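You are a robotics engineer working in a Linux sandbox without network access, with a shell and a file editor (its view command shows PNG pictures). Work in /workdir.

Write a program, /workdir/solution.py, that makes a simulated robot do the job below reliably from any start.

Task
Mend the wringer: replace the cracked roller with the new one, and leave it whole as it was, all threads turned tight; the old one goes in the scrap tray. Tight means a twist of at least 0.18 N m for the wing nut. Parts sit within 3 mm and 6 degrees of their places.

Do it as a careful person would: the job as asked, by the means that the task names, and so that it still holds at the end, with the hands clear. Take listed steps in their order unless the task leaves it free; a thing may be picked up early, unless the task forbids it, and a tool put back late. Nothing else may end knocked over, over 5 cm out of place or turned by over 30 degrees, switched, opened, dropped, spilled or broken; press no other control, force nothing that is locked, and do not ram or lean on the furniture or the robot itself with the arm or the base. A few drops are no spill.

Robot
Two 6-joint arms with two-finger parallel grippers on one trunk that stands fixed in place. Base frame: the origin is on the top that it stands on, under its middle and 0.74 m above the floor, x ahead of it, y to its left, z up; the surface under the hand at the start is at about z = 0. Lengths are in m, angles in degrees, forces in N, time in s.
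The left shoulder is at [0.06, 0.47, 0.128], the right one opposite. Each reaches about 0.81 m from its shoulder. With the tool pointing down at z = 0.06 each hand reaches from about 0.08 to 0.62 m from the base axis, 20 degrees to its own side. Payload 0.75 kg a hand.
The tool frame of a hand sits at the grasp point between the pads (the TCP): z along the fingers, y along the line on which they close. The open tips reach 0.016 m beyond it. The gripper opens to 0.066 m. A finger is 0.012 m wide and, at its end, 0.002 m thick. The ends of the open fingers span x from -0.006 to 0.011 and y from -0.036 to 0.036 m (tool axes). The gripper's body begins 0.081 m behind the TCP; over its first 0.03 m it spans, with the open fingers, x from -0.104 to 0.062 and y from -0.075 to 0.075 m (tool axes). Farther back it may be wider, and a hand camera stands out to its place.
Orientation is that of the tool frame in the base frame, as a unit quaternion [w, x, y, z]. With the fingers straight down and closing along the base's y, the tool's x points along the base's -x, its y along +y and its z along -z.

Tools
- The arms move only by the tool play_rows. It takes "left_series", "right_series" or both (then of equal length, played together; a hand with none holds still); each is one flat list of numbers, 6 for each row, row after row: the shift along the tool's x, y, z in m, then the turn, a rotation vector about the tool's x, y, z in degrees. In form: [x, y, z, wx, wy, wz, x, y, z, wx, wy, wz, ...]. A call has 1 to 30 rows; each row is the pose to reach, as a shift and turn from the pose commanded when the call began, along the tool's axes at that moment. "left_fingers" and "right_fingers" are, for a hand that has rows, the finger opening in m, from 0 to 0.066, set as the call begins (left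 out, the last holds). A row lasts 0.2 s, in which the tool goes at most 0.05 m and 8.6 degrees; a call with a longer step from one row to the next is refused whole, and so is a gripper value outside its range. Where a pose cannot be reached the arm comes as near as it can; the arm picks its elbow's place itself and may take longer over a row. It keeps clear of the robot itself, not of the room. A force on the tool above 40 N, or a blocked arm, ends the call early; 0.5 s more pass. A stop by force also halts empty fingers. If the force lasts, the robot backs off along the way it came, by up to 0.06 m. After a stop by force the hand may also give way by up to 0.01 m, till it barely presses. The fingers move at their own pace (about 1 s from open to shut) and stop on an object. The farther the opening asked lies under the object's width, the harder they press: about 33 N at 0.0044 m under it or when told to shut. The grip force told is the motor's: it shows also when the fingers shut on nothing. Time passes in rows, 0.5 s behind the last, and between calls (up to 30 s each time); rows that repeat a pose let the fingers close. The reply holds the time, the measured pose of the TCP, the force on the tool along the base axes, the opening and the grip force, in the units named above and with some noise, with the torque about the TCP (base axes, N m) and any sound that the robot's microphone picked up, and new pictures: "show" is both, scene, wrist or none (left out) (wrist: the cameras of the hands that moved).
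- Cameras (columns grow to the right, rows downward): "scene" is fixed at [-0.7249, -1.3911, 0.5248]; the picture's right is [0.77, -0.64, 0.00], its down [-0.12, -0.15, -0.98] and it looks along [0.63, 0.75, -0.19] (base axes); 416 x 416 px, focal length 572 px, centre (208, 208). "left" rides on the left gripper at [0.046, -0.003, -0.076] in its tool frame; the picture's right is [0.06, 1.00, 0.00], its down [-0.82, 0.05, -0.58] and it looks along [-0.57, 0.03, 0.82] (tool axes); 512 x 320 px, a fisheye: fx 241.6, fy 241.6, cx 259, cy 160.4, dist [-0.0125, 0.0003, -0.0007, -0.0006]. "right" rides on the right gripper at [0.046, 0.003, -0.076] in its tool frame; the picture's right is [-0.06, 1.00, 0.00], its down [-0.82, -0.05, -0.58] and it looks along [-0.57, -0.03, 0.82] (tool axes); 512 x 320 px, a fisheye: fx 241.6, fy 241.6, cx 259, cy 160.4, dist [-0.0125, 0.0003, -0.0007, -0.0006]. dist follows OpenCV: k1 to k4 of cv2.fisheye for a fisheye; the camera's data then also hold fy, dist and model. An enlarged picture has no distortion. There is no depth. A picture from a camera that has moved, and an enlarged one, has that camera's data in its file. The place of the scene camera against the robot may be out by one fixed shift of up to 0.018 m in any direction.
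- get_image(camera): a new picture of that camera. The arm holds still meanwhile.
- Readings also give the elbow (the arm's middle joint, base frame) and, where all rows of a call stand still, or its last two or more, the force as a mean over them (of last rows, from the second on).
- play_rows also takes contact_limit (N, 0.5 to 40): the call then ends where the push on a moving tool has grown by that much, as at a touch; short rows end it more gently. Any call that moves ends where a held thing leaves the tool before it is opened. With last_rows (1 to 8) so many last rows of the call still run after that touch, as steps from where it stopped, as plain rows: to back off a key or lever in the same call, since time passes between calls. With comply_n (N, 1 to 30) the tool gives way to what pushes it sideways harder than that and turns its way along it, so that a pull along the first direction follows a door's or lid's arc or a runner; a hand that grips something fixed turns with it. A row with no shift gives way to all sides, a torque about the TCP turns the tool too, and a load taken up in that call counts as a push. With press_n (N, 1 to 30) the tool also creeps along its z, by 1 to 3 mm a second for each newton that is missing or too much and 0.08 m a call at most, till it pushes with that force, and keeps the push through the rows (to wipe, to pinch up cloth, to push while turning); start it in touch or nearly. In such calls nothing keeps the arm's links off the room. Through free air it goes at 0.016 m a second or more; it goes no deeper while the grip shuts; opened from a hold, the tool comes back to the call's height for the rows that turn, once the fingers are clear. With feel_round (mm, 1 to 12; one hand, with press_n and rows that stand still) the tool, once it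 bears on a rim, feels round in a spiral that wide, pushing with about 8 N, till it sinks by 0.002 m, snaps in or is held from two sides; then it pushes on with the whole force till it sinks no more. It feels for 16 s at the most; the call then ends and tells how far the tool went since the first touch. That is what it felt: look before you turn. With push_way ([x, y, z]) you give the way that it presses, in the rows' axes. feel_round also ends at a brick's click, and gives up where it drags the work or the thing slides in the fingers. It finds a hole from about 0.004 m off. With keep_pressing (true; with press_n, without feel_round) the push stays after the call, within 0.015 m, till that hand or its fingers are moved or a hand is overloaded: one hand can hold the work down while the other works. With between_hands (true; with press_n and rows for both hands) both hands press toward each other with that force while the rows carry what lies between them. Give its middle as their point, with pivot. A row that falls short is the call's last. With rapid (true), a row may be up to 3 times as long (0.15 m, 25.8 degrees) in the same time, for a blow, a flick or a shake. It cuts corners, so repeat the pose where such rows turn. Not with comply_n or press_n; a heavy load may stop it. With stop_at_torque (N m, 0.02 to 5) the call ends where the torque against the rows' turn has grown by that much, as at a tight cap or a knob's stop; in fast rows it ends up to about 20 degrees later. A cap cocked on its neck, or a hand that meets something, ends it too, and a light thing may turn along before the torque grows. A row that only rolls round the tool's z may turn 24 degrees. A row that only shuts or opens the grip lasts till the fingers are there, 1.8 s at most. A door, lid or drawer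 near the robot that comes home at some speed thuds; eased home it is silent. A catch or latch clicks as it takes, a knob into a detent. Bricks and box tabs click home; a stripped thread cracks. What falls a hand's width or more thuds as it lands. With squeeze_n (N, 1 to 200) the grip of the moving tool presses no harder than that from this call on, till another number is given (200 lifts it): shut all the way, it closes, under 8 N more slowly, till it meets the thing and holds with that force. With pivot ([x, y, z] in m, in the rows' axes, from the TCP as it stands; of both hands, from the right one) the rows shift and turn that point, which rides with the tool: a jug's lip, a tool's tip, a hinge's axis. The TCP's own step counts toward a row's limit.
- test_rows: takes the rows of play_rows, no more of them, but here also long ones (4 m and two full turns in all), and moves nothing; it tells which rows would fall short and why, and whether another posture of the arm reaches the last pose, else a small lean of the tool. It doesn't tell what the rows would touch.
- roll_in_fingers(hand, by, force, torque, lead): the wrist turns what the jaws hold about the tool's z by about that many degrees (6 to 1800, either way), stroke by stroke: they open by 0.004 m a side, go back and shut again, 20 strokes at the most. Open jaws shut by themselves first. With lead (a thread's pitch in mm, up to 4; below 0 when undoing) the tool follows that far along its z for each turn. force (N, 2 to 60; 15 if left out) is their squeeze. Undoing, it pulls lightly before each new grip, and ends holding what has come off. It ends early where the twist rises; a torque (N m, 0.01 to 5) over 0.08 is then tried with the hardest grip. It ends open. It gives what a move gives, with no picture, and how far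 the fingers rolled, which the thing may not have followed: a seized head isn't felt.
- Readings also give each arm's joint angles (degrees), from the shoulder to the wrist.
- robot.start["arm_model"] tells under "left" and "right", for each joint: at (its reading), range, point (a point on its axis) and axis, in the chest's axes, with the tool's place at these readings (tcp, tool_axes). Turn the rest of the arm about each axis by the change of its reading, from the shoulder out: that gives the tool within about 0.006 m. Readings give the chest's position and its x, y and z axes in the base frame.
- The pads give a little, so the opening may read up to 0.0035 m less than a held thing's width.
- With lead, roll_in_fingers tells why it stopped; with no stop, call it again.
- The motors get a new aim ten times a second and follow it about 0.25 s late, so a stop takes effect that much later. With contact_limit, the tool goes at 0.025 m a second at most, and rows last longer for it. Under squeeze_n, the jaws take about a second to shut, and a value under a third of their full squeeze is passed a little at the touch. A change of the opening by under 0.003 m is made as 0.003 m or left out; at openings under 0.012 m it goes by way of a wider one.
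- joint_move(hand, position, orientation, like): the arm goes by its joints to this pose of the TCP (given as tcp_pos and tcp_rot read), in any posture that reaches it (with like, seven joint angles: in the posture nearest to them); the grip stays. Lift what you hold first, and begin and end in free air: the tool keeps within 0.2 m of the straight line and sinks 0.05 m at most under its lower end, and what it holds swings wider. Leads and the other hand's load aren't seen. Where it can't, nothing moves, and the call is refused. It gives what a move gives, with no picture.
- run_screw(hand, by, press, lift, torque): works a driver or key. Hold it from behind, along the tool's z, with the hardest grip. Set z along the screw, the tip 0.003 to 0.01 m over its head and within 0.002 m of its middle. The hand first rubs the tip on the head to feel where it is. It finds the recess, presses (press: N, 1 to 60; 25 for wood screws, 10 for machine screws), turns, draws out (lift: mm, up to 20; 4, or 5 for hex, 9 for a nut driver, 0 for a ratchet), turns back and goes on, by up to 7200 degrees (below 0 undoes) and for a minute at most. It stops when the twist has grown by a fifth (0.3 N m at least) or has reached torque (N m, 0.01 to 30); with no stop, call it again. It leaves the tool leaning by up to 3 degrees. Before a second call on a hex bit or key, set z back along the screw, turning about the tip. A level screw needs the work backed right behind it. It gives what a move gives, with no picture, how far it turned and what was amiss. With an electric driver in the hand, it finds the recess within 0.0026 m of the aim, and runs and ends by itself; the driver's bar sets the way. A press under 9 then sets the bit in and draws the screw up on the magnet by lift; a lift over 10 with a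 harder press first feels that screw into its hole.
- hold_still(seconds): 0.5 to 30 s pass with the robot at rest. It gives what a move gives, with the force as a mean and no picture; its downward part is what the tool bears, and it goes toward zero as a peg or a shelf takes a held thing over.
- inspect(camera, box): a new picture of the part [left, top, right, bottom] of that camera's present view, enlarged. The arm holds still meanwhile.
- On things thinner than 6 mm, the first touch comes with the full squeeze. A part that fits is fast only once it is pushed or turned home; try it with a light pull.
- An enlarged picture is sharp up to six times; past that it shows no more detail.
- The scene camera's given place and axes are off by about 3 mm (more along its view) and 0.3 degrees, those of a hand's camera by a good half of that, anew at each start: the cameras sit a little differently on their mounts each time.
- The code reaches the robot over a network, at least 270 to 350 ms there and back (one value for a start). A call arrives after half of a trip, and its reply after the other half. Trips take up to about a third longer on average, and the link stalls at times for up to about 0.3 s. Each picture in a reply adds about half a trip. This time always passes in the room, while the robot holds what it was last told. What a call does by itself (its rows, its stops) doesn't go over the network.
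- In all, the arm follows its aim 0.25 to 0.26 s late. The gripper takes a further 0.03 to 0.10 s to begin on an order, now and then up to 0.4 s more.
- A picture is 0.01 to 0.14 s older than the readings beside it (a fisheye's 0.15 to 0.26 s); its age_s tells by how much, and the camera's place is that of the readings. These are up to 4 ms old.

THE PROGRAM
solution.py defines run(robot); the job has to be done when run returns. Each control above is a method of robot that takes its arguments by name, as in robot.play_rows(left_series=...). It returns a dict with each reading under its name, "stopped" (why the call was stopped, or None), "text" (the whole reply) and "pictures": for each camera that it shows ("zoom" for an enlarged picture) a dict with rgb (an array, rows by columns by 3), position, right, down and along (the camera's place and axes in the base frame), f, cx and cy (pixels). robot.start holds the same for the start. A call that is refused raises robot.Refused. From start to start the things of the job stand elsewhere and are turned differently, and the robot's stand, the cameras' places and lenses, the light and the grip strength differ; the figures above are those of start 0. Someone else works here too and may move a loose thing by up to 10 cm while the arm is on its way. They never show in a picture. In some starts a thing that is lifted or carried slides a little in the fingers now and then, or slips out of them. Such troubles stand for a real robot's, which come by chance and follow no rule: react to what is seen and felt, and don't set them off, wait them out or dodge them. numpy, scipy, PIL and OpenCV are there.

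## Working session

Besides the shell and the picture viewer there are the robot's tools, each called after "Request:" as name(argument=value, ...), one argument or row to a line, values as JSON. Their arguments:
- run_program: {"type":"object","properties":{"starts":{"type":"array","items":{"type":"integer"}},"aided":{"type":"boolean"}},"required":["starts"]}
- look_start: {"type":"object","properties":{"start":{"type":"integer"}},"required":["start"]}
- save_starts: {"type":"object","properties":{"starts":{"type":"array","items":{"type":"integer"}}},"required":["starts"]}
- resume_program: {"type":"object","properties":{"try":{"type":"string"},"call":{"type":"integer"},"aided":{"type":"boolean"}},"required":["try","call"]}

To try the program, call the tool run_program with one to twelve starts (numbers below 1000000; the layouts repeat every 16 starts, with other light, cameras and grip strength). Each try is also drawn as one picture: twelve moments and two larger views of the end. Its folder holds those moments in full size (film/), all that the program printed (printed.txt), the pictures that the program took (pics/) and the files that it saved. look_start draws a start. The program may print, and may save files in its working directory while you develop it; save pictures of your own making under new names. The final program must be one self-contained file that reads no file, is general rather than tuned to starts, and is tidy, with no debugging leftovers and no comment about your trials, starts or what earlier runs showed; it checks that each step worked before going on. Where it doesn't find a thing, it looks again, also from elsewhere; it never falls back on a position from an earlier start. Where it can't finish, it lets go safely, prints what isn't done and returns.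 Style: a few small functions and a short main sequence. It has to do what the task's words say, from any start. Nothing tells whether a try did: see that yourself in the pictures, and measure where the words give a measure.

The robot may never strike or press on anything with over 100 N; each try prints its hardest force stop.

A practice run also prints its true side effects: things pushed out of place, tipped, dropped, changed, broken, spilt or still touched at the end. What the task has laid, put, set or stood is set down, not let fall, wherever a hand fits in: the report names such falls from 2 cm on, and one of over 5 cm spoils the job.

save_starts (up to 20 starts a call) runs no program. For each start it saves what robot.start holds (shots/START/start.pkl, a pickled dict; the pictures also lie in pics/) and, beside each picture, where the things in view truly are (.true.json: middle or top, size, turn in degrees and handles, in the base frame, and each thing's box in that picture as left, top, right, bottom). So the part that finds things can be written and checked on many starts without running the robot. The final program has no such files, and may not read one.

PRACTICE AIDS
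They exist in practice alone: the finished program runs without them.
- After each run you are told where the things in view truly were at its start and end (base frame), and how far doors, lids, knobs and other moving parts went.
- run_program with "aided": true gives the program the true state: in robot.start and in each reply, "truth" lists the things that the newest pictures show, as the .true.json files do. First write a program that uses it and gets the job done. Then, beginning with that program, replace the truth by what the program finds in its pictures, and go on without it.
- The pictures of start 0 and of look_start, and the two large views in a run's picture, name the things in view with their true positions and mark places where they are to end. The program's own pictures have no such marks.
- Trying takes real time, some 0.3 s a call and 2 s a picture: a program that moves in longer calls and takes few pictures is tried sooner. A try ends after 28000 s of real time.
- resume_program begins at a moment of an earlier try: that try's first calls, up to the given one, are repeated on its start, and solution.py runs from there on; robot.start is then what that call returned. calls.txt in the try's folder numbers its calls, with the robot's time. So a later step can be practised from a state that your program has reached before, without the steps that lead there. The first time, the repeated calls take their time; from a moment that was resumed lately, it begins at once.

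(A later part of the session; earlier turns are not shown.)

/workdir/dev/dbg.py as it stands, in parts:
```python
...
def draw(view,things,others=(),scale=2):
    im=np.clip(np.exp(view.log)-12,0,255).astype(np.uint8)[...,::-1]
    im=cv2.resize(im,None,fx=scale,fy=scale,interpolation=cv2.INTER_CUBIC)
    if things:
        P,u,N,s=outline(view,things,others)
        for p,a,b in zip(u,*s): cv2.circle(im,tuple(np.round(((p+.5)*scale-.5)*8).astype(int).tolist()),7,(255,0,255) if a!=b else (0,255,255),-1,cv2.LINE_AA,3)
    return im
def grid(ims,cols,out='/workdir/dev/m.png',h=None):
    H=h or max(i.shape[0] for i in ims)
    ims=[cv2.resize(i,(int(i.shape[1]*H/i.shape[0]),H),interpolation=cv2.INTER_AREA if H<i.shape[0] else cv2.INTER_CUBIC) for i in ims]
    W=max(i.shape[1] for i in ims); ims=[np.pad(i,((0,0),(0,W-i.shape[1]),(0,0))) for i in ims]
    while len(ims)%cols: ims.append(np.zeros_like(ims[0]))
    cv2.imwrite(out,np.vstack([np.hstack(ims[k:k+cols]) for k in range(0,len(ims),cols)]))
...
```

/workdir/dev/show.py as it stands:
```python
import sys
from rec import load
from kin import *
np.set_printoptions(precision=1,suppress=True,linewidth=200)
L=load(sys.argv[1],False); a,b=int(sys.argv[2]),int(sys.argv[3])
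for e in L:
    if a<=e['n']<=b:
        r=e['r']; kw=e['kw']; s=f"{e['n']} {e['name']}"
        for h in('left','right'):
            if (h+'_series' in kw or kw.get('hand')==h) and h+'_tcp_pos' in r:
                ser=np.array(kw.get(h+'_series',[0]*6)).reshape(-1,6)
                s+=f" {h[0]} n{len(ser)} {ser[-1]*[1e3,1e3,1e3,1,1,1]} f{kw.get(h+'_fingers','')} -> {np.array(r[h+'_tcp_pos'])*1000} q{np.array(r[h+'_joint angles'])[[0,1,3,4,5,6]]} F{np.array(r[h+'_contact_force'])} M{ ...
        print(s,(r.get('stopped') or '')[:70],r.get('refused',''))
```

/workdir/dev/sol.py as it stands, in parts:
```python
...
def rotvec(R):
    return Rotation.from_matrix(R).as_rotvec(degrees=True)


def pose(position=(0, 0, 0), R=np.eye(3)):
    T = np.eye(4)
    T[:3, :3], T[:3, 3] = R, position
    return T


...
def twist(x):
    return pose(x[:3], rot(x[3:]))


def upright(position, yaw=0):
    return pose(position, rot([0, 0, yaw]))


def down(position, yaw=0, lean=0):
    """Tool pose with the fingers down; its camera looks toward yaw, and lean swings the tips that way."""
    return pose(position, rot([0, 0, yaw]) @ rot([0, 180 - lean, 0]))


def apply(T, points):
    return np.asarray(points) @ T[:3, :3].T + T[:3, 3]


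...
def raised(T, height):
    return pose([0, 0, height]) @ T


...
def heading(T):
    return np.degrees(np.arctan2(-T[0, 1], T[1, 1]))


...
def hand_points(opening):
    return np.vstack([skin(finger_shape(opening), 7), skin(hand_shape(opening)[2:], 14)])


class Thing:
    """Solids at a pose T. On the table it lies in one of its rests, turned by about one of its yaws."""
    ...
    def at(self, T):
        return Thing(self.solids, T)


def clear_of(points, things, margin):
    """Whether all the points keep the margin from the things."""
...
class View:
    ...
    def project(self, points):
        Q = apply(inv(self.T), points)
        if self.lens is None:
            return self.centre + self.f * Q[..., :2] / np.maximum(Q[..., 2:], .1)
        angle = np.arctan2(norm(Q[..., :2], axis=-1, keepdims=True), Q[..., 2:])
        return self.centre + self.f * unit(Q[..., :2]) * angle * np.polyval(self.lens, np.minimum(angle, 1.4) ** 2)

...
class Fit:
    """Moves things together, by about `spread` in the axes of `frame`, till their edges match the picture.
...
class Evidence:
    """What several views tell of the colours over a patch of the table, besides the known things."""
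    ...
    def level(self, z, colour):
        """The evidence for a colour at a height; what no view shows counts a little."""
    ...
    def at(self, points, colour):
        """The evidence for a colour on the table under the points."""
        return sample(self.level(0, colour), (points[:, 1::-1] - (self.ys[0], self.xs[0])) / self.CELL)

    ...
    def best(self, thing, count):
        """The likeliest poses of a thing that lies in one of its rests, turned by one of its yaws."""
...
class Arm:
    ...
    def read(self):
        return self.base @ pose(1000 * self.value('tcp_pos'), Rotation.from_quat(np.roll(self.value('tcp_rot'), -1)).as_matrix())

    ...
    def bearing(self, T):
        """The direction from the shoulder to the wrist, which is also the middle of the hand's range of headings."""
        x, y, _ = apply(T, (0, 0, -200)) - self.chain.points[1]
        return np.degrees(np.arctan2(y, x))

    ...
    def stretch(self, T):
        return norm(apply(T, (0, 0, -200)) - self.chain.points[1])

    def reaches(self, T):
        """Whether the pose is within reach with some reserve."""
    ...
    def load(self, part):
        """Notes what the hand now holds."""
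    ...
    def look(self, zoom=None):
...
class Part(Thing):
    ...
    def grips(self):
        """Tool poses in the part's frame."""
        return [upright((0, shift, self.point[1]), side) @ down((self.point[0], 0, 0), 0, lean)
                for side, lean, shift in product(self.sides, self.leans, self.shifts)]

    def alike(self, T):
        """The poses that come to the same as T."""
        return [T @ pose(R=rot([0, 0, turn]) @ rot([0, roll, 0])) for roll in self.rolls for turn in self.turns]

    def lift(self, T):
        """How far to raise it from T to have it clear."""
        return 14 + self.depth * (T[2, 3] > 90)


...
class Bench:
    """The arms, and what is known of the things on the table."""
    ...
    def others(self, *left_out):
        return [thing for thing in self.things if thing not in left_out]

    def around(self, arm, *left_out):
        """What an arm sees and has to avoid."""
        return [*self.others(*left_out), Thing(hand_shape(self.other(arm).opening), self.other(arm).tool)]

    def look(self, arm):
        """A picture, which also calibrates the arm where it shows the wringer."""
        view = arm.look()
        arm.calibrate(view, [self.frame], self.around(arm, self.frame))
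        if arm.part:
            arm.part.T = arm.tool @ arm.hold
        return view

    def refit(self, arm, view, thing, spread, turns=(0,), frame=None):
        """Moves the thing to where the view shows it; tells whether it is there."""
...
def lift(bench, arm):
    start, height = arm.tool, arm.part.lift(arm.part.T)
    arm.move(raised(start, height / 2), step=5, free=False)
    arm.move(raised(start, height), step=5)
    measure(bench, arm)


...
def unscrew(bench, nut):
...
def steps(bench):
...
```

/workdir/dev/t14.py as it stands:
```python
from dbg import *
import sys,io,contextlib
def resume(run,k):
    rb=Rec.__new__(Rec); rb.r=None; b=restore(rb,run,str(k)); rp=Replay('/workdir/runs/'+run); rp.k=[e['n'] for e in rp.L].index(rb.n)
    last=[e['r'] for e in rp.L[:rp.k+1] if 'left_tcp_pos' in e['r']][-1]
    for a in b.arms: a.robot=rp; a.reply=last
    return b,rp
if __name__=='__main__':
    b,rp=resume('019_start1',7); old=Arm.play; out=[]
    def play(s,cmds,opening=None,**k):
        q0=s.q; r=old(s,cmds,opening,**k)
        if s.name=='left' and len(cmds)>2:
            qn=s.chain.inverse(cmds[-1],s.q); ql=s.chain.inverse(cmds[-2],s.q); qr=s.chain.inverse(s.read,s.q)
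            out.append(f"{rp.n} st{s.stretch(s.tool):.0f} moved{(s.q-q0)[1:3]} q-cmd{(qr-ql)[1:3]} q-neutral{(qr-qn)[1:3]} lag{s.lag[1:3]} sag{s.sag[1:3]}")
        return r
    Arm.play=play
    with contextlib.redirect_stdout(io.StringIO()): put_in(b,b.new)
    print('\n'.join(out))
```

```bash
cd /workdir; grep -v "^ *cal" runs/020_start20/detail.txt | awk '/^## 10/{p=1} p' | head -n 34 | cut -c1-140; grep -n "wing nut" runs/020_start20/detail.txt | grep -v take | sed -n '14,20p' | cut -c1-140; cd dev; cat > t16.py <<'E'
from t14 import *
b,rp=resume('020_start20',11); n=b.nuts[0]; arm=b.arms[0]
print(n.T, n.lift(n.T))
for t in b.things: print(getattr(t,'name',''),t.T[:3,3],heading(t.T))
on_stud=(*n.seat[:2,3],THREAD_START); goals=[upright(on_stud, arm.bearing(down(on_stud)) + 15)]
for g in n.grips():
  for T in n.alike(n.T)+goals:
    tool=T@g; hand=apply(tool,np.vstack([hand_points(OPEN),hand_points(n.width)]))
    print(tool[:3,3],heading(tool),arm.stretch(tool),hand[:,2].min(),[m for m in (10,6,3,1) if clear_of(hand,b.others(n),m)],arm.reaches(tool),arm.reaches(raised(tool,n.lift(T))))
b,rp=resume('020_start22',3)
for t in b.things: print(getattr(t,'name',''),t.T[:3,3],heading(t.T))
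print(b.reserved.get(b.bar) and b.reserved[b.bar].T)
def top(b,s=.8):
    L=b.bare.level(0,'table'); im=cv2.cvtColor(cv2.resize((L*255).astype(np.uint8),None,fx=4*s,fy=4*s),cv2.COLOR_GRAY2BGR)
    for t in b.things:
        for so in t.solids:
            P=apply(t.T,so.points)[:,:2]; P=((P-(b.bare.xs[0],b.bare.ys[0]))*s)[:,::-1].astype(np.int32)
            cv2.polylines(im,[cv2.convexHull(P)],True,(0,0,255),1)
    return im[::-1,::-1]
cv2.imwrite('m.png',top(b))
E
rm -f m.png; python3 t16.py
```

```text
## 10 putting in the pressure bar
  plan pressure bar left shift 2 lean -10 [  0.  -0. -90.]
   travel right 14 [[-2.0, -129.0, 198.0], [2.0, -371.0, 300.0]]
   travel left 14 [[-4.0, 392.0, 298.0], [132.0, 460.0, 64.0]]
   fit pressure bar [-1.94 -0.05  0.11  0.    0.57 -0.01] 1.00 218
   shut pressure bar [-0.72  0.07  0.25  0.09  0.15  0.07] 33.300000000000004 [0.2 0.  0. ]
   fit pressure bar [ 0.11  0.27 -0.12  0.05 -0.39 -0.12] 1.00 242
   travel left 14 [[124.0, 461.0, 225.0], [0.0, 3.0, 225.0]]
   travel right 14 [[1.0, -367.0, 302.0], [-15.0, -215.0, 265.0]]
   fit pressure bar [ 0.76  0.76 -0.08 -0.34 -0.01  0.24] 0.75 88
   fit pressure bar [-0.15 -0.4  -0.11  0.24 -0.01 -0.06] 0.97 95
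   lower 27.6 [-0.26  0.72 -3.62] [ 0.3  0.7 -2.5]
   lower 20.7 [ 0.72  0.21 -3.12] [ 4.  -7.7  0.1]
   lower 13.8 [ 0.1  -0.58 -3.81] [ 2.2 -4.7 -0.3]
   lower 6.9 [-0.62  1.49 -3.6 ] [-0.5 -1.5 -1.2]
   lower 0.0 [ 0.08  0.19 -0.59] [ 2.5 -4.6  2.6]
   lower -3.0 [ 0.08 -0.01  2.34] [ 0.5 -2.2  1.4]
   lower -5.0 [0.07 0.   4.35] [ 1.7 -2.   4.3]
   lower -7.0 [0.06 0.01 6.28] [-1.1  2.   3.1]
  set down pressure bar [ 0.11 -0.22 -0.67 -1.08 -0.22  0.06]
   fit pressure bar [ 0.03 -0.17 -0.21  0.78 -0.   -0.19] 0.98 112
== checkpoint 11 at call 497
## 11 screwing on the left wing nut
no hand can move the left wing nut
!! at call 497
no hand can move the left wing nut
!! at call 497
no hand can move the left wing nut
!! at call 497
no hand can move the left wing nut
!! at call 497
no hand can move the left wing nut
!! at call 497
no hand can move the left wing nut
86:   fit left wing nut [-0.39 -0.28 -0.03 -0.   -0.03  1.92] 0.74 91
92:   fit left wing nut [-0.17 -0.77 -0.9  -0.47 -0.23  0.65] 0.58 300
95:   fit left wing nut [-0.78 -0.3  -0.58 -0.93 -0.42 -0.59] 0.53 299
101:  set down left wing nut [ 2.08 -1.87 -4.47 -0.46 -0.53  0.25]
103:   fit left wing nut [ 0.16 -1.51  0.21 -0.01  0.01  0.4 ] 0.90 92
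105:## 2 taking off the right wing nut
108:   fit right wing nut [-0.07  0.1  -0.   -0.    0.   -0.15] 0.93 81
[[  1.    -0.01  -0.01 -57.76]
 [  0.01   1.     0.01 356.62]
 [  0.01  -0.01   1.    -4.26]
 [  0.     0.     0.     1.  ]] 14.0
 [-249.14    2.22    0.42] 2.347325923195262
 [0. 0. 0.] -0.0
left wing nut [-57.76 356.62  -4.26] 0.6510363435925304
right wing nut [-119.27 -200.29   -0.75] -0.37557109563579183
left bearing [ -0.05 131.06 104.29] -0.03866058639321917
right bearing [  -0.09 -131.2   104.31] 0.0022422443092263026
pressure bar [  0.14  -0.4  164.11] -0.13241942714022925
cracked roller [  51.52 -331.57   27.16] 90.15287178298158
 [250.17 101.73   0.  ] 11.356940449249413
 [  51.69 -331.17   -2.93] -89.82226774440558
 [-65.25 264.35  -1.1 ] -74.61509937394216
new roller [ -0.03  -0.62 102.49] -179.99574220335546
[-57.94 357.77  15.03] 90.65527949765948 206.9341554063416 -1.308230610618871 [10, 6, 3, 1] True True
[-57.92 355.77  15.05] -89.34472050234055 208.07583835149242 -1.3401961581941997 [10, 6, 3, 1] True True
[  0.66 160.75 200.  ] 48.4946012485652 464.76526684588504 184.0 [3, 1] True True
 [-304.77   62.92   -0.23] -0.16330269975714742
 [0. 0. 0.] -0.0
left wing nut [-159.09  240.51    1.03] 0.5974846678412309
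right wing nut [-160.11 -220.21   -0.69] -0.19440902052370165
left bearing [  0.  131.5 104. ] -0.0
right bearing [   0.  -131.5  104. ] -0.0
pressure bar [  0.   0. 165.] -0.0
cracked roller [  0.   0. 102.] -0.0
 [277.47 -42.51  -0.14] -5.044807791911918
 [  51.07 -331.85   -1.7 ] 89.61751778865292
 [ 40.23 300.55  -0.88] 89.84289117116533
new roller [-81.87 120.53  22.71] -6.705834482232849
None
```

View /workdir/dev/m.png

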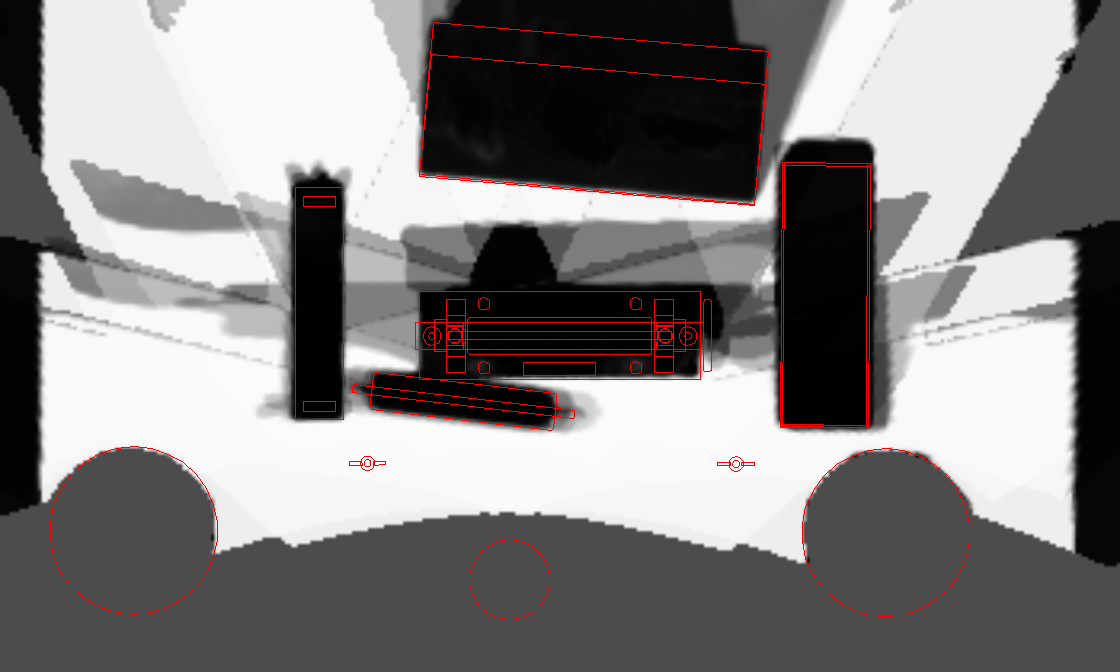

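```bash
cd /workdir/dev; cat > t17.py <<'E'
from t14 import *
b,rp=resume('020_start30',1); n=b.nuts[0]
S=[]
def search(self,thing,views,*a,**k): S.append(views); raise KeyboardInterrupt
Bench.search=search
try:
  with contextlib.redirect_stdout(io.StringIO()): unscrew(b,n)
except KeyboardInterrupt: pass
views=S[0]; others=b.others(n)
print(apply(b.arms[0].base,[197,331,0]))
ev=Evidence(views,others,n.T[:2,3],(160,160))
n.yaws=range(-90,90,15)
ims=[]
for T in ev.best(n,4):
    fits=[Fit(v,[n.at(T)],others,pose(T[:3,3]),[12,12,3,1,1,6],12) for v in views]
    print(T[:3,3],heading(T),[(int(f.count),round(float(f.share),2)) for f in fits])
for v in views[:3]:
    u=v.project(apply(b.arms[0].base,np.array([197,331,10.]))).astype(int); im=draw(v,[],scale=1); print(u)
    ims.append(cv2.resize(np.pad(im,((60,60),(60,60),(0,0)))[u[1]:u[1]+120,u[0]:u[0]+120],None,fx=3,fy=3,interpolation=cv2.INTER_CUBIC))
L=ev.level(4,'brass'); ims.append(cv2.cvtColor(cv2.resize((L*255).astype(np.uint8),(360,360)),cv2.COLOR_GRAY2BGR))
grid(ims,4)
E
rm -f m.png; python3 t17.py
```

```text
[-115.84  342.51    0.22]
[-185.25  249.66    0.  ] -15.000000000000002 [(0, 0.0), (16, 0.4), (0, 0.0), (0, 0.0), (15, 0.3), (0, 0.0)]
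[-189.25  249.66    0.  ] 15.000000000000002 [(0, 0.0), (4, 0.15), (0, 0.0), (0, 0.0), (4, 0.15), (0, 0.0)]
[-185.25  265.66    0.  ] 29.999999999999996 [(0, 0.0), (10, 0.4), (1, 0.05), (0, 0.0), (9, 0.25), (0, 0.0)]
[-189.25  257.66    0.  ] 45.00000000000001 [(0, 0.0), (12, 0.3), (6, 0.15), (0, 0.0), (11, 0.2), (0, 0.0)]
[359  32]
[386  88]
[227  39]
```

View /workdir/dev/m.png

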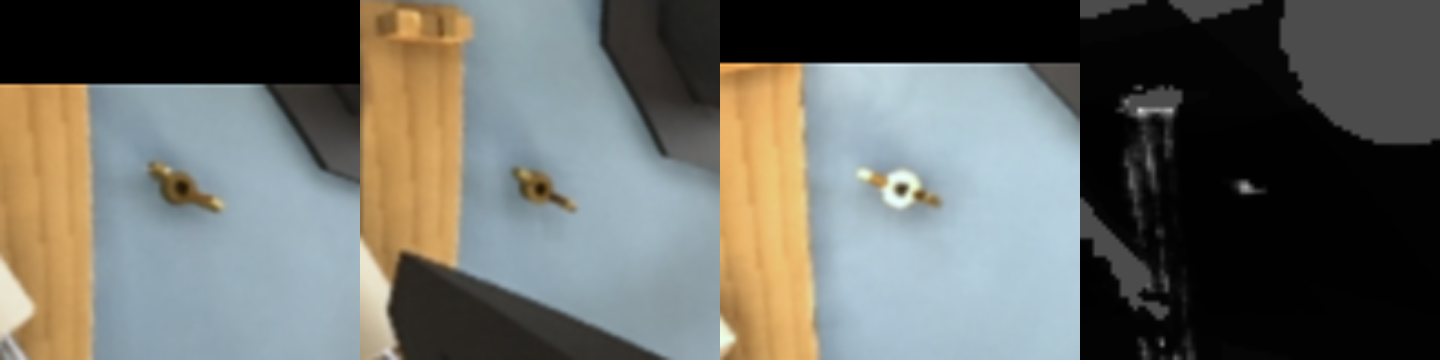

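```bash
cd /workdir/dev; cat > t18.py <<'E'
from t14 import *
import pickle,os,copy
out=[]; cur={}
def measure(bench,arm):
    part,view=arm.part,bench.look(arm); z=None; T0=part.T.copy()
    if not part.long: z=arm.look(zoom=[176,50,336,210])
    spin=isinstance(part,Nut); v=z or view
    seen=bench.refit(arm,v,part,[3,.7,2,.7,4,8 if spin else .5],(0,15,-15) if spin else (0,),v.tool)
    arm.hold=inv(arm.tool)@part.T
    for w in (view,z):
        if w is not None: w.log=w.log.astype(np.float16)
    out.append((cur['run'],arm.robot.n,part.name,T0,part.T.copy(),view,z,[Thing(t.solids,t.T) for t in bench.around(arm,part)],Thing(part.solids,T0)))
    return seen
sol.measure=measure
for s in sys.argv[2:]:
  run='020_start'+s; cur['run']=s
  for k in range(3,12):
    if not os.path.exists(f'/workdir/runs/{run}/ck_{k}.pkl'): break
    b,rp=resume(run,k); name,action,*args=steps(b)[k]
    try:
      with contextlib.redirect_stdout(io.StringIO()): action(b,*args)
    except Exception as e: pass
pickle.dump(out,open(sys.argv[1],'wb')); print(len(out))
E
(python3 t18.py /tmp/h1.pkl 16 25 23 & python3 t18.py /tmp/h2.pkl 31 20; wait); ls -la /tmp/h?.pkl
```

```text
38
32
-rw-r--r-- 1 agent agent 74646737 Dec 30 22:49 /tmp/h1.pkl
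-rw-r--r-- 1 agent agent 88539829 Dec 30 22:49 /tmp/h2.pkl
```

```bash
cd /workdir/dev; cat > t19.py <<'E'
from dbg import *
import pickle
for f in ('/tmp/h1.pkl','/tmp/h2.pkl'):
  for run,n,name,T0,T1,v,z,around,th in pickle.load(open(f,'rb')):
    if 'bearing' not in name or (run,n) in [('16',k) for k in range(339,360)]+[('25',k) for k in range(399,420)]+[('31',k) for k in range(460,480)]: continue
    for w in (v,z): w.log=w.log.astype(np.float32)
    t=time.time()
    fits=[Fit(v,[th.at(v.tool@twist(x)@inv(v.tool)@T0)],around,v.tool,[3,.7,2,.7,4,6],8) for x in [(0,0,dz,0,tilt,spin) for dz in (0,6) for tilt in (0,12,-12) for spin in (0,15,-15)]]
    f=max(fits,key=lambda f:f.share); t=time.time()-t
    g=Fit(z,[th.at(f.T)],around,z.tool,[1,.5,1,.5,2,3],6)
    d=lambda T:np.r_[(inv(v.tool)@T)[:3,3]-(inv(v.tool)@T0)[:3,3],rotvec(T[:3,:3]@T0[:3,:3].T)@v.tool[:3,:3]].round(1)
    print(run,n,'%.2f'%fits[0].share,'%.2f %d'%(f.share,f.count),d(f.T),'| %.2f'%g.share,d(g.T),'%.1fs'%t)
E
python3 t19.py | sed 's/  */ /g'
```

```text
16 309 0.61 0.61 118 [-1.3 -0.4 0.4 0.3 -1. -1.1] | 0.62 [-1. -0.4 0.1 0.3 -0.8 -0. ] 0.7s
16 313 0.75 0.75 118 [-0.1 -0.2 0.7 -0.1 -0.5 -3.1] | 0.59 [ 0.2 0.1 0.8 -0.4 0.1 -4.7] 0.6s
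16 331 0.76 0.79 118 [-1.3 -0.4 0.1 0.2 -1.3 6.4] | 0.61 [-1.6 -0.1 0.1 -0.1 -1.6 3.6] 0.8s
16 335 0.54 0.69 125 [ 0.6 -0.5 0.4 0.9 0.8 -11.9] | 0.56 [ 0.5 -0.9 -0.1 1.6 0.5 -12.1] 0.7s
16 338 0.55 0.66 120 [ 0.7 -0.6 0.3 0.8 1. -11.9] | 0.55 [ 0.7 -0.9 -0.3 1.7 0.6 -11.9] 0.7s
25 294 0.73 0.73 114 [-1.5 -0. 0.5 0.3 -1. -1.7] | 0.56 [-2.2 0.4 -0.1 0.3 -1.1 -1.5] 0.8s
25 298 0.74 0.74 113 [ 0.6 0.1 0.4 -0.5 0.4 -6.1] | 0.55 [ 0.9 -0.2 0.2 -0.4 0.5 -2.9] 0.7s
25 318 0.80 0.80 116 [-0.8 0. 0.3 0.2 -0.1 -0.3] | 0.55 [-1.2 0.1 -0.2 0.2 -0.8 -0.2] 0.8s
25 322 0.72 0.76 117 [ 0.6 -1.2 -0.1 0.6 0.8 3.1] | 0.49 [ 0.5 -0.9 0.2 0.4 0.5 1.1] 0.6s
25 388 0.74 0.75 115 [-0.8 0.9 0.1 -0.5 -0.1 -3.4] | 0.60 [-0.8 0.7 -0. -0.2 0.1 -0.6] 0.7s
25 392 0.69 0.69 115 [ 0.3 -0.3 0.5 0.1 0.2 -0.6] | 0.44 [ 0.2 -0.3 0.3 0.1 -0. -0.1] 0.8s
25 395 0.67 0.67 116 [ 0. -0.3 0.2 0.1 -0.1 -0.1] | 0.42 [-0. -0.2 0.1 0.1 -0.3 0.1] 0.8s
25 398 0.65 0.65 116 [ 0.4 -0.4 0.2 0.2 0.2 -0.2] | 0.46 [-0. -0.2 -0. -0. -0.4 -0.6] 0.8s
23 299 0.69 0.70 115 [-1.3 -0.5 2.9 -0. 1.1 -1.6] | 0.43 [-1.1 -0.4 1.5 -0.4 0.6 -0.1] 0.9s
23 303 0.73 0.76 120 [-0.5 0.5 0.2 -0.3 -0.6 -4.3] | 0.58 [-0.3 0.3 -0. -0.1 -0.3 -1.9] 0.7s
23 324 0.81 0.81 113 [-0.5 0. 0.6 0.4 0.2 -0.2] | 0.63 [-0.7 0.1 -0.3 0.7 -0.6 -0.6] 0.8s
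23 327 0.73 0.75 114 [-0.1 -0.5 0.6 0.4 0. 4.7] | 0.54 [ 0.1 -0. 0.1 0.2 0.2 1.4] 0.7s
31 302 0.71 0.79 101 [-1. 0.7 0.4 -0.5 -0.7 -4.3] | 0.59 [-0.9 0.7 0.3 -0.7 -0.7 -1.7] 0.8s
31 306 0.73 0.73 105 [ 0.5 -0.3 0.2 0.1 0.9 -0.4] | 0.57 [ 0.3 -0.2 -0.1 -0. 0.2 -0. ] 0.6s
31 326 0.75 0.75 114 [ 0.6 0.4 -0.4 0.1 0.3 -0.4] | 0.60 [ 0.1 0.4 -1. 0.3 -0.5 -0.9] 0.8s
31 330 0.77 0.77 112 [-0.5 -0.4 0.2 0. 0.1 -1. ] | 0.58 [-0.6 -0.4 0.1 0. 0.1 -0.6] 0.6s
31 403 0.81 0.82 109 [-0.8 0.2 0.1 -0.4 -0.6 -4.7] | 0.68 [-0.5 -0.2 0.2 -0. -0.4 -1.2] 0.6s
31 407 0.81 0.85 107 [-0. 0.6 -0.1 -0.6 0.1 -5.4] | 0.59 [-0.2 0.6 -0.3 -0.4 -0.2 -2.3] 0.8s
31 412 0.75 0.80 113 [-0.3 -0.4 0.3 0.3 0. 3.4] | 0.56 [ 0. -0.2 -0.1 0.2 0.2 0.7] 0.8s
31 437 0.78 0.78 113 [-0.1 -0.1 0.2 0.4 0.7 -1.8] | 0.60 [-0.2 0. -0.2 0.6 0.5 -2.1] 0.6s
31 441 0.76 0.77 112 [-0. -0.8 0.3 0.4 -0.2 3.5] | 0.60 [-0.3 -0.2 -0.1 -0.2 -0.5 0.2] 0.8s
31 446 0.71 0.71 108 [ 0.4 0.3 0.1 0. 0.6 -0.1] | 0.58 [-0.1 0.3 -0.1 0. 0. 0.1] 0.8s
31 456 0.54 0.72 111 [ 7.9 1. -1.8 -1.4 12. -3.9] | 0.60 [ 7.8 1.1 -2. -1.4 12.2 -3.3] 0.8s
31 459 0.59 0.73 113 [ 7.5 -0.1 -1.4 -0.2 11.9 0.2] | 0.56 [ 7.5 -0.1 -1.4 -0.2 12.2 -0.2] 0.8s
20 309 0.78 0.83 116 [-0.5 -1. -0.1 0.3 -0.5 2.9] | 0.62 [-0.8 -0.4 -0.7 -0.2 -0.9 0.3] 0.8s
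20 313 0.79 0.79 117 [ 0.1 0.2 0.6 -0. 0.1 0. ] | 0.61 [ 0.1 0.3 0.5 0. 0.2 -0.1] 0.6s
20 334 0.73 0.73 114 [-0.9 -0.1 -0.3 0.2 -1.1 -1.2] | 0.56 [-1. -0.3 -0.5 0.4 -1.1 -1. ] 0.7s
20 338 0.75 0.76 113 [-0.2 -0.3 0. 0.3 -0.3 5.9] | 0.53 [ 0. 0. -0.1 0.2 0.3 3.1] 0.7s
20 407 0.68 0.68 104 [ 1.7 -0.1 0.8 0. 0.9 0.2] | 0.65 [ 1.4 0. 0.5 -0.1 0.5 0.2] 0.8s
20 411 0.79 0.79 104 [ 0.6 0.2 0.4 -0.2 0.9 1.2] | 0.74 [ 0.3 0.2 -0.3 -0.1 0.4 0.5] 0.9s
20 416 0.83 0.83 103 [-0.3 -0.5 0.6 0.1 -0.2 -0.4] | 0.69 [-0.2 -0.4 0.1 0.1 -0.1 0. ] 0.8s
20 441 0.74 0.74 116 [-0.8 0.3 -0.6 -0.2 -0.6 1.6] | 0.54 [-0.5 0.6 -0.9 -0.4 -0.1 0.5] 0.6s
20 445 0.71 0.71 115 [ 0.4 -0.1 0. -0. -0.2 -1.3] | 0.55 [-0.1 0. 0. -0.1 -0.3 -1.4] 0.8s
20 450 0.72 0.72 116 [ 1.4 0.4 -0. -0.1 1.3 0.3] | 0.49 [ 0.7 0.3 -0.1 0. 0.7 -0.5] 0.8s
```

```bash
cd /workdir/dev; cat > t20.py <<'E'
import re,glob,numpy as np
for d in sorted(glob.glob('/workdir/runs/020*')):
    L=open(d+'/detail.txt').read().splitlines(); s=d[-2:]
    for side in('left','right'):
        E=np.array([[float(x) for x in re.search(r'\[(.*)\]',l).group(1).split()] for l in L if l.startswith('  take '+side)])
        if len(E): s+=f' | {side} n{len(E)} rms{np.sqrt((E**2).mean(0)).round(1)} max{np.abs(E).max(0).round(1)}'
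    print(s)
E
python3 t20.py; python3 show.py 020_start30 126 143 | cut -c1-175
```

```text
16 | left n13 rms[0.5 0.5 0.7] max[0.8 0.8 1.8] | right n13 rms[0.7 1.  0.6] max[1.3 2.8 1.2]
18 | left n13 rms[0.8 0.7 0.9] max[1.7 2.  2.2] | right n11 rms[0.4 0.5 0.5] max[1.  0.8 1. ]
19 | left n13 rms[0.3 0.7 0.5] max[0.7 1.6 1.1] | right n11 rms[0.5 0.5 0.3] max[1.  1.1 0.6]
20 | left n13 rms[0.6 0.6 0.7] max[1.2 1.3 2.1] | right n13 rms[0.6 0.7 0.6] max[1.  1.3 1.2]
22 | left n13 rms[0.9 0.8 0.9] max[2.1 1.6 1.8] | right n13 rms[0.5 0.6 0.6] max[0.9 1.2 1.4]
23 | left n13 rms[0.4 0.6 0.5] max[0.8 1.6 0.7] | right n13 rms[0.6 0.4 0.5] max[1.6 0.8 0.9]
25 | left n13 rms[0.4 0.7 0.7] max[0.8 1.3 1.6] | right n13 rms[0.6 0.4 0.6] max[0.9 0.6 1. ]
26 | left n14 rms[0.6 0.7 1.1] max[1.1 1.4 3.3] | right n11 rms[0.7 0.6 0.3] max[1.4 1.  0.6]
27 | left n30 rms[0.5 0.6 0.7] max[1.2 1.1 1.8]
28
30 | left n13 rms[0.7 0.7 1.1] max[1.8 1.3 2.4]
31 | left n13 rms[0.4 0.5 0.7] max[0.6 1.2 1.6] | right n13 rms[0.4 0.5 0.8] max[0.9 1.1 1.6]
126 play_rows l n1 [ 0.3  0.1  9.  -0.   0.  -0. ] f -> [312.4 152.4 198.9] q[ 52.3  10.2  82.5  -1.5  88.9 136.9] F[0.7 0.1 4.9] M[0.23, 0.18, -0.07] w0.0168 t263.4  
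127 play_rows l n1 [ 0.  0.  0. -0.  0. -0.] f0.06 -> [312.1 152.6 199. ] q[ 52.3  10.1  82.6  -1.5  88.9 136.9] F[-0.9 -0.3 -0.9] M[-0.04, -0.08, 0.08] w0.0597 t265.5  
128 play_rows l n9 [  -0.3   -0.1  -10.    -0.     0.  -179.5] f -> [312.3 151.2 206.4] q[ 52.3  10.1  81.2  -1.4  90.1 -42.8] F[-1.5  2.1 -0.7] M[-0.09, -0.03, 0.04] w0.0597 
129 get_image  
130 play_rows l n4 [-0.4  0.   9.  -0.  -0.  -1.2] f -> [313.1 149.9 199.8] q[ 52.4  10.1  82.5  -1.5  88.2 -42.1] F[0.8 0.4 0.1] M[-0.01, -0.08, -0.01] w0.0597 t270.9  
131 play_rows l n4 [ 0.3 -0.2  0.   0.   0.   0. ] f -> [312.9 150.6 198.8] q[ 52.4  10.1  82.7  -1.5  88.3 -42.1] F[ 1.4 -1.8  1.6] M[0.04, -0.02, -0.05] w0.0597 t272.5  
132 play_rows l n4 [ 0.1 -0.1 -0.2 -0.  -0.  -0. ] f -> [311.5 151.8 197.1] q[ 52.4  10.   83.1  -1.5  88.3 -42.1] F[-1.7  1.9 -1.4] M[-0.07, -0.02, -0.04] w0.0597 t274.2  
133 play_rows l n1 [ 0.  0.  0. -0.  0.  0.] f0.0 -> [312.  151.3 197.2] q[ 52.4  10.   83.1  -1.5  88.1 -42.1] F[0.7 0.8 0.1] M[-0.04, -0.04, -0.02] w0.0168 t275.9  
134 play_rows l n8 [   0.    0.    0.   -0.   -0. -180.] f -> [312.3 151.7 197.8] q[ 52.3   9.9  83.1  -1.5  88.1 137.4] F[0.9 0.9 0.6] M[-0.1, -0.12, -0.11] w0.0168 t278.6  
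135 play_rows l n2 [-0.3 -0.1 -9.   0.  -0.   0. ] f -> [312.3 151.6 198. ] q[ 52.3  10.5  82.3  -1.5  89.2 137.7] F[ -0.4   3.3 -12.8] M[-0.21, -0.22, -0.12] w0.0168 t280.1  
136 play_rows l n1 [ 0.3  0.1  9.  -0.   0.   0. ] f -> [312.4 151.6 198. ] q[ 52.3  10.5  82.3  -1.5  89.1 137.8] F[ 1.6 -2.7  1.4] M[0.14, 0.11, -0.06] w0.0168 t281.2  
137 play_rows l n1 [ 0. -0.  0.  0. -0.  0.] f0.06 -> [312.2 151.7 198. ] q[ 52.3  10.5  82.3  -1.5  89.1 137.8] F[-1.1 -0.3 -1.3] M[-0.02, -0.09, 0.04] w0.0602 t283.4  
138 play_rows l n9 [  -0.3   -0.1  -10.    -0.     0.  -179.6] f -> [312.2 151.9 205.9] q[ 52.3  10.2  81.2  -1.5  90.3 -41.6] F[ 0.   1.1 -2.6] M[-0.05, -0.01, 0.07] w0.0602 
139 get_image  
140 play_rows l n4 [-0.5  0.1  8.8 -0.1 -0.1 -0.7] f -> [312.5 149.  201.5] q[ 52.5  10.2  82.   -1.4  88.7 -41.9] F[ 1.6 -1.7  1.2] M[0.02, 0.05, 0.0] w0.0602 t288.6  
141 play_rows l n4 [ 1.4 -1.1  2.6  0.3  0.3 -0.1] f -> [310.9 151.1 196.7] q[ 52.5  10.   83.3  -1.4  88.  -41.8] F[ 1.  -1.8  0.5] M[-0.05, -0.03, -0.05] w0.0602 t290.3  
142 play_rows l n4 [-1.4  1.6 -3.6 -0.4 -0.4 -0. ] f -> [312.4 149.3 202.4] q[ 52.5  10.   82.1  -1.4  88.7 -41.9] F[ 2.  -3.1  1.1] M[0.06, 0.05, 0.03] w0.0602 t292.0  
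143 play_rows l n1 [ 0.  0.  0.  0. -0. -0.] f0.0 -> [312.  148.9 202.3] q[ 52.5  10.   82.1  -1.3  88.6 -41.9] F[ 1.2 -2.1  2.7] M[0.09, 0.1, 0.06] w0.0167 t293.7  
```

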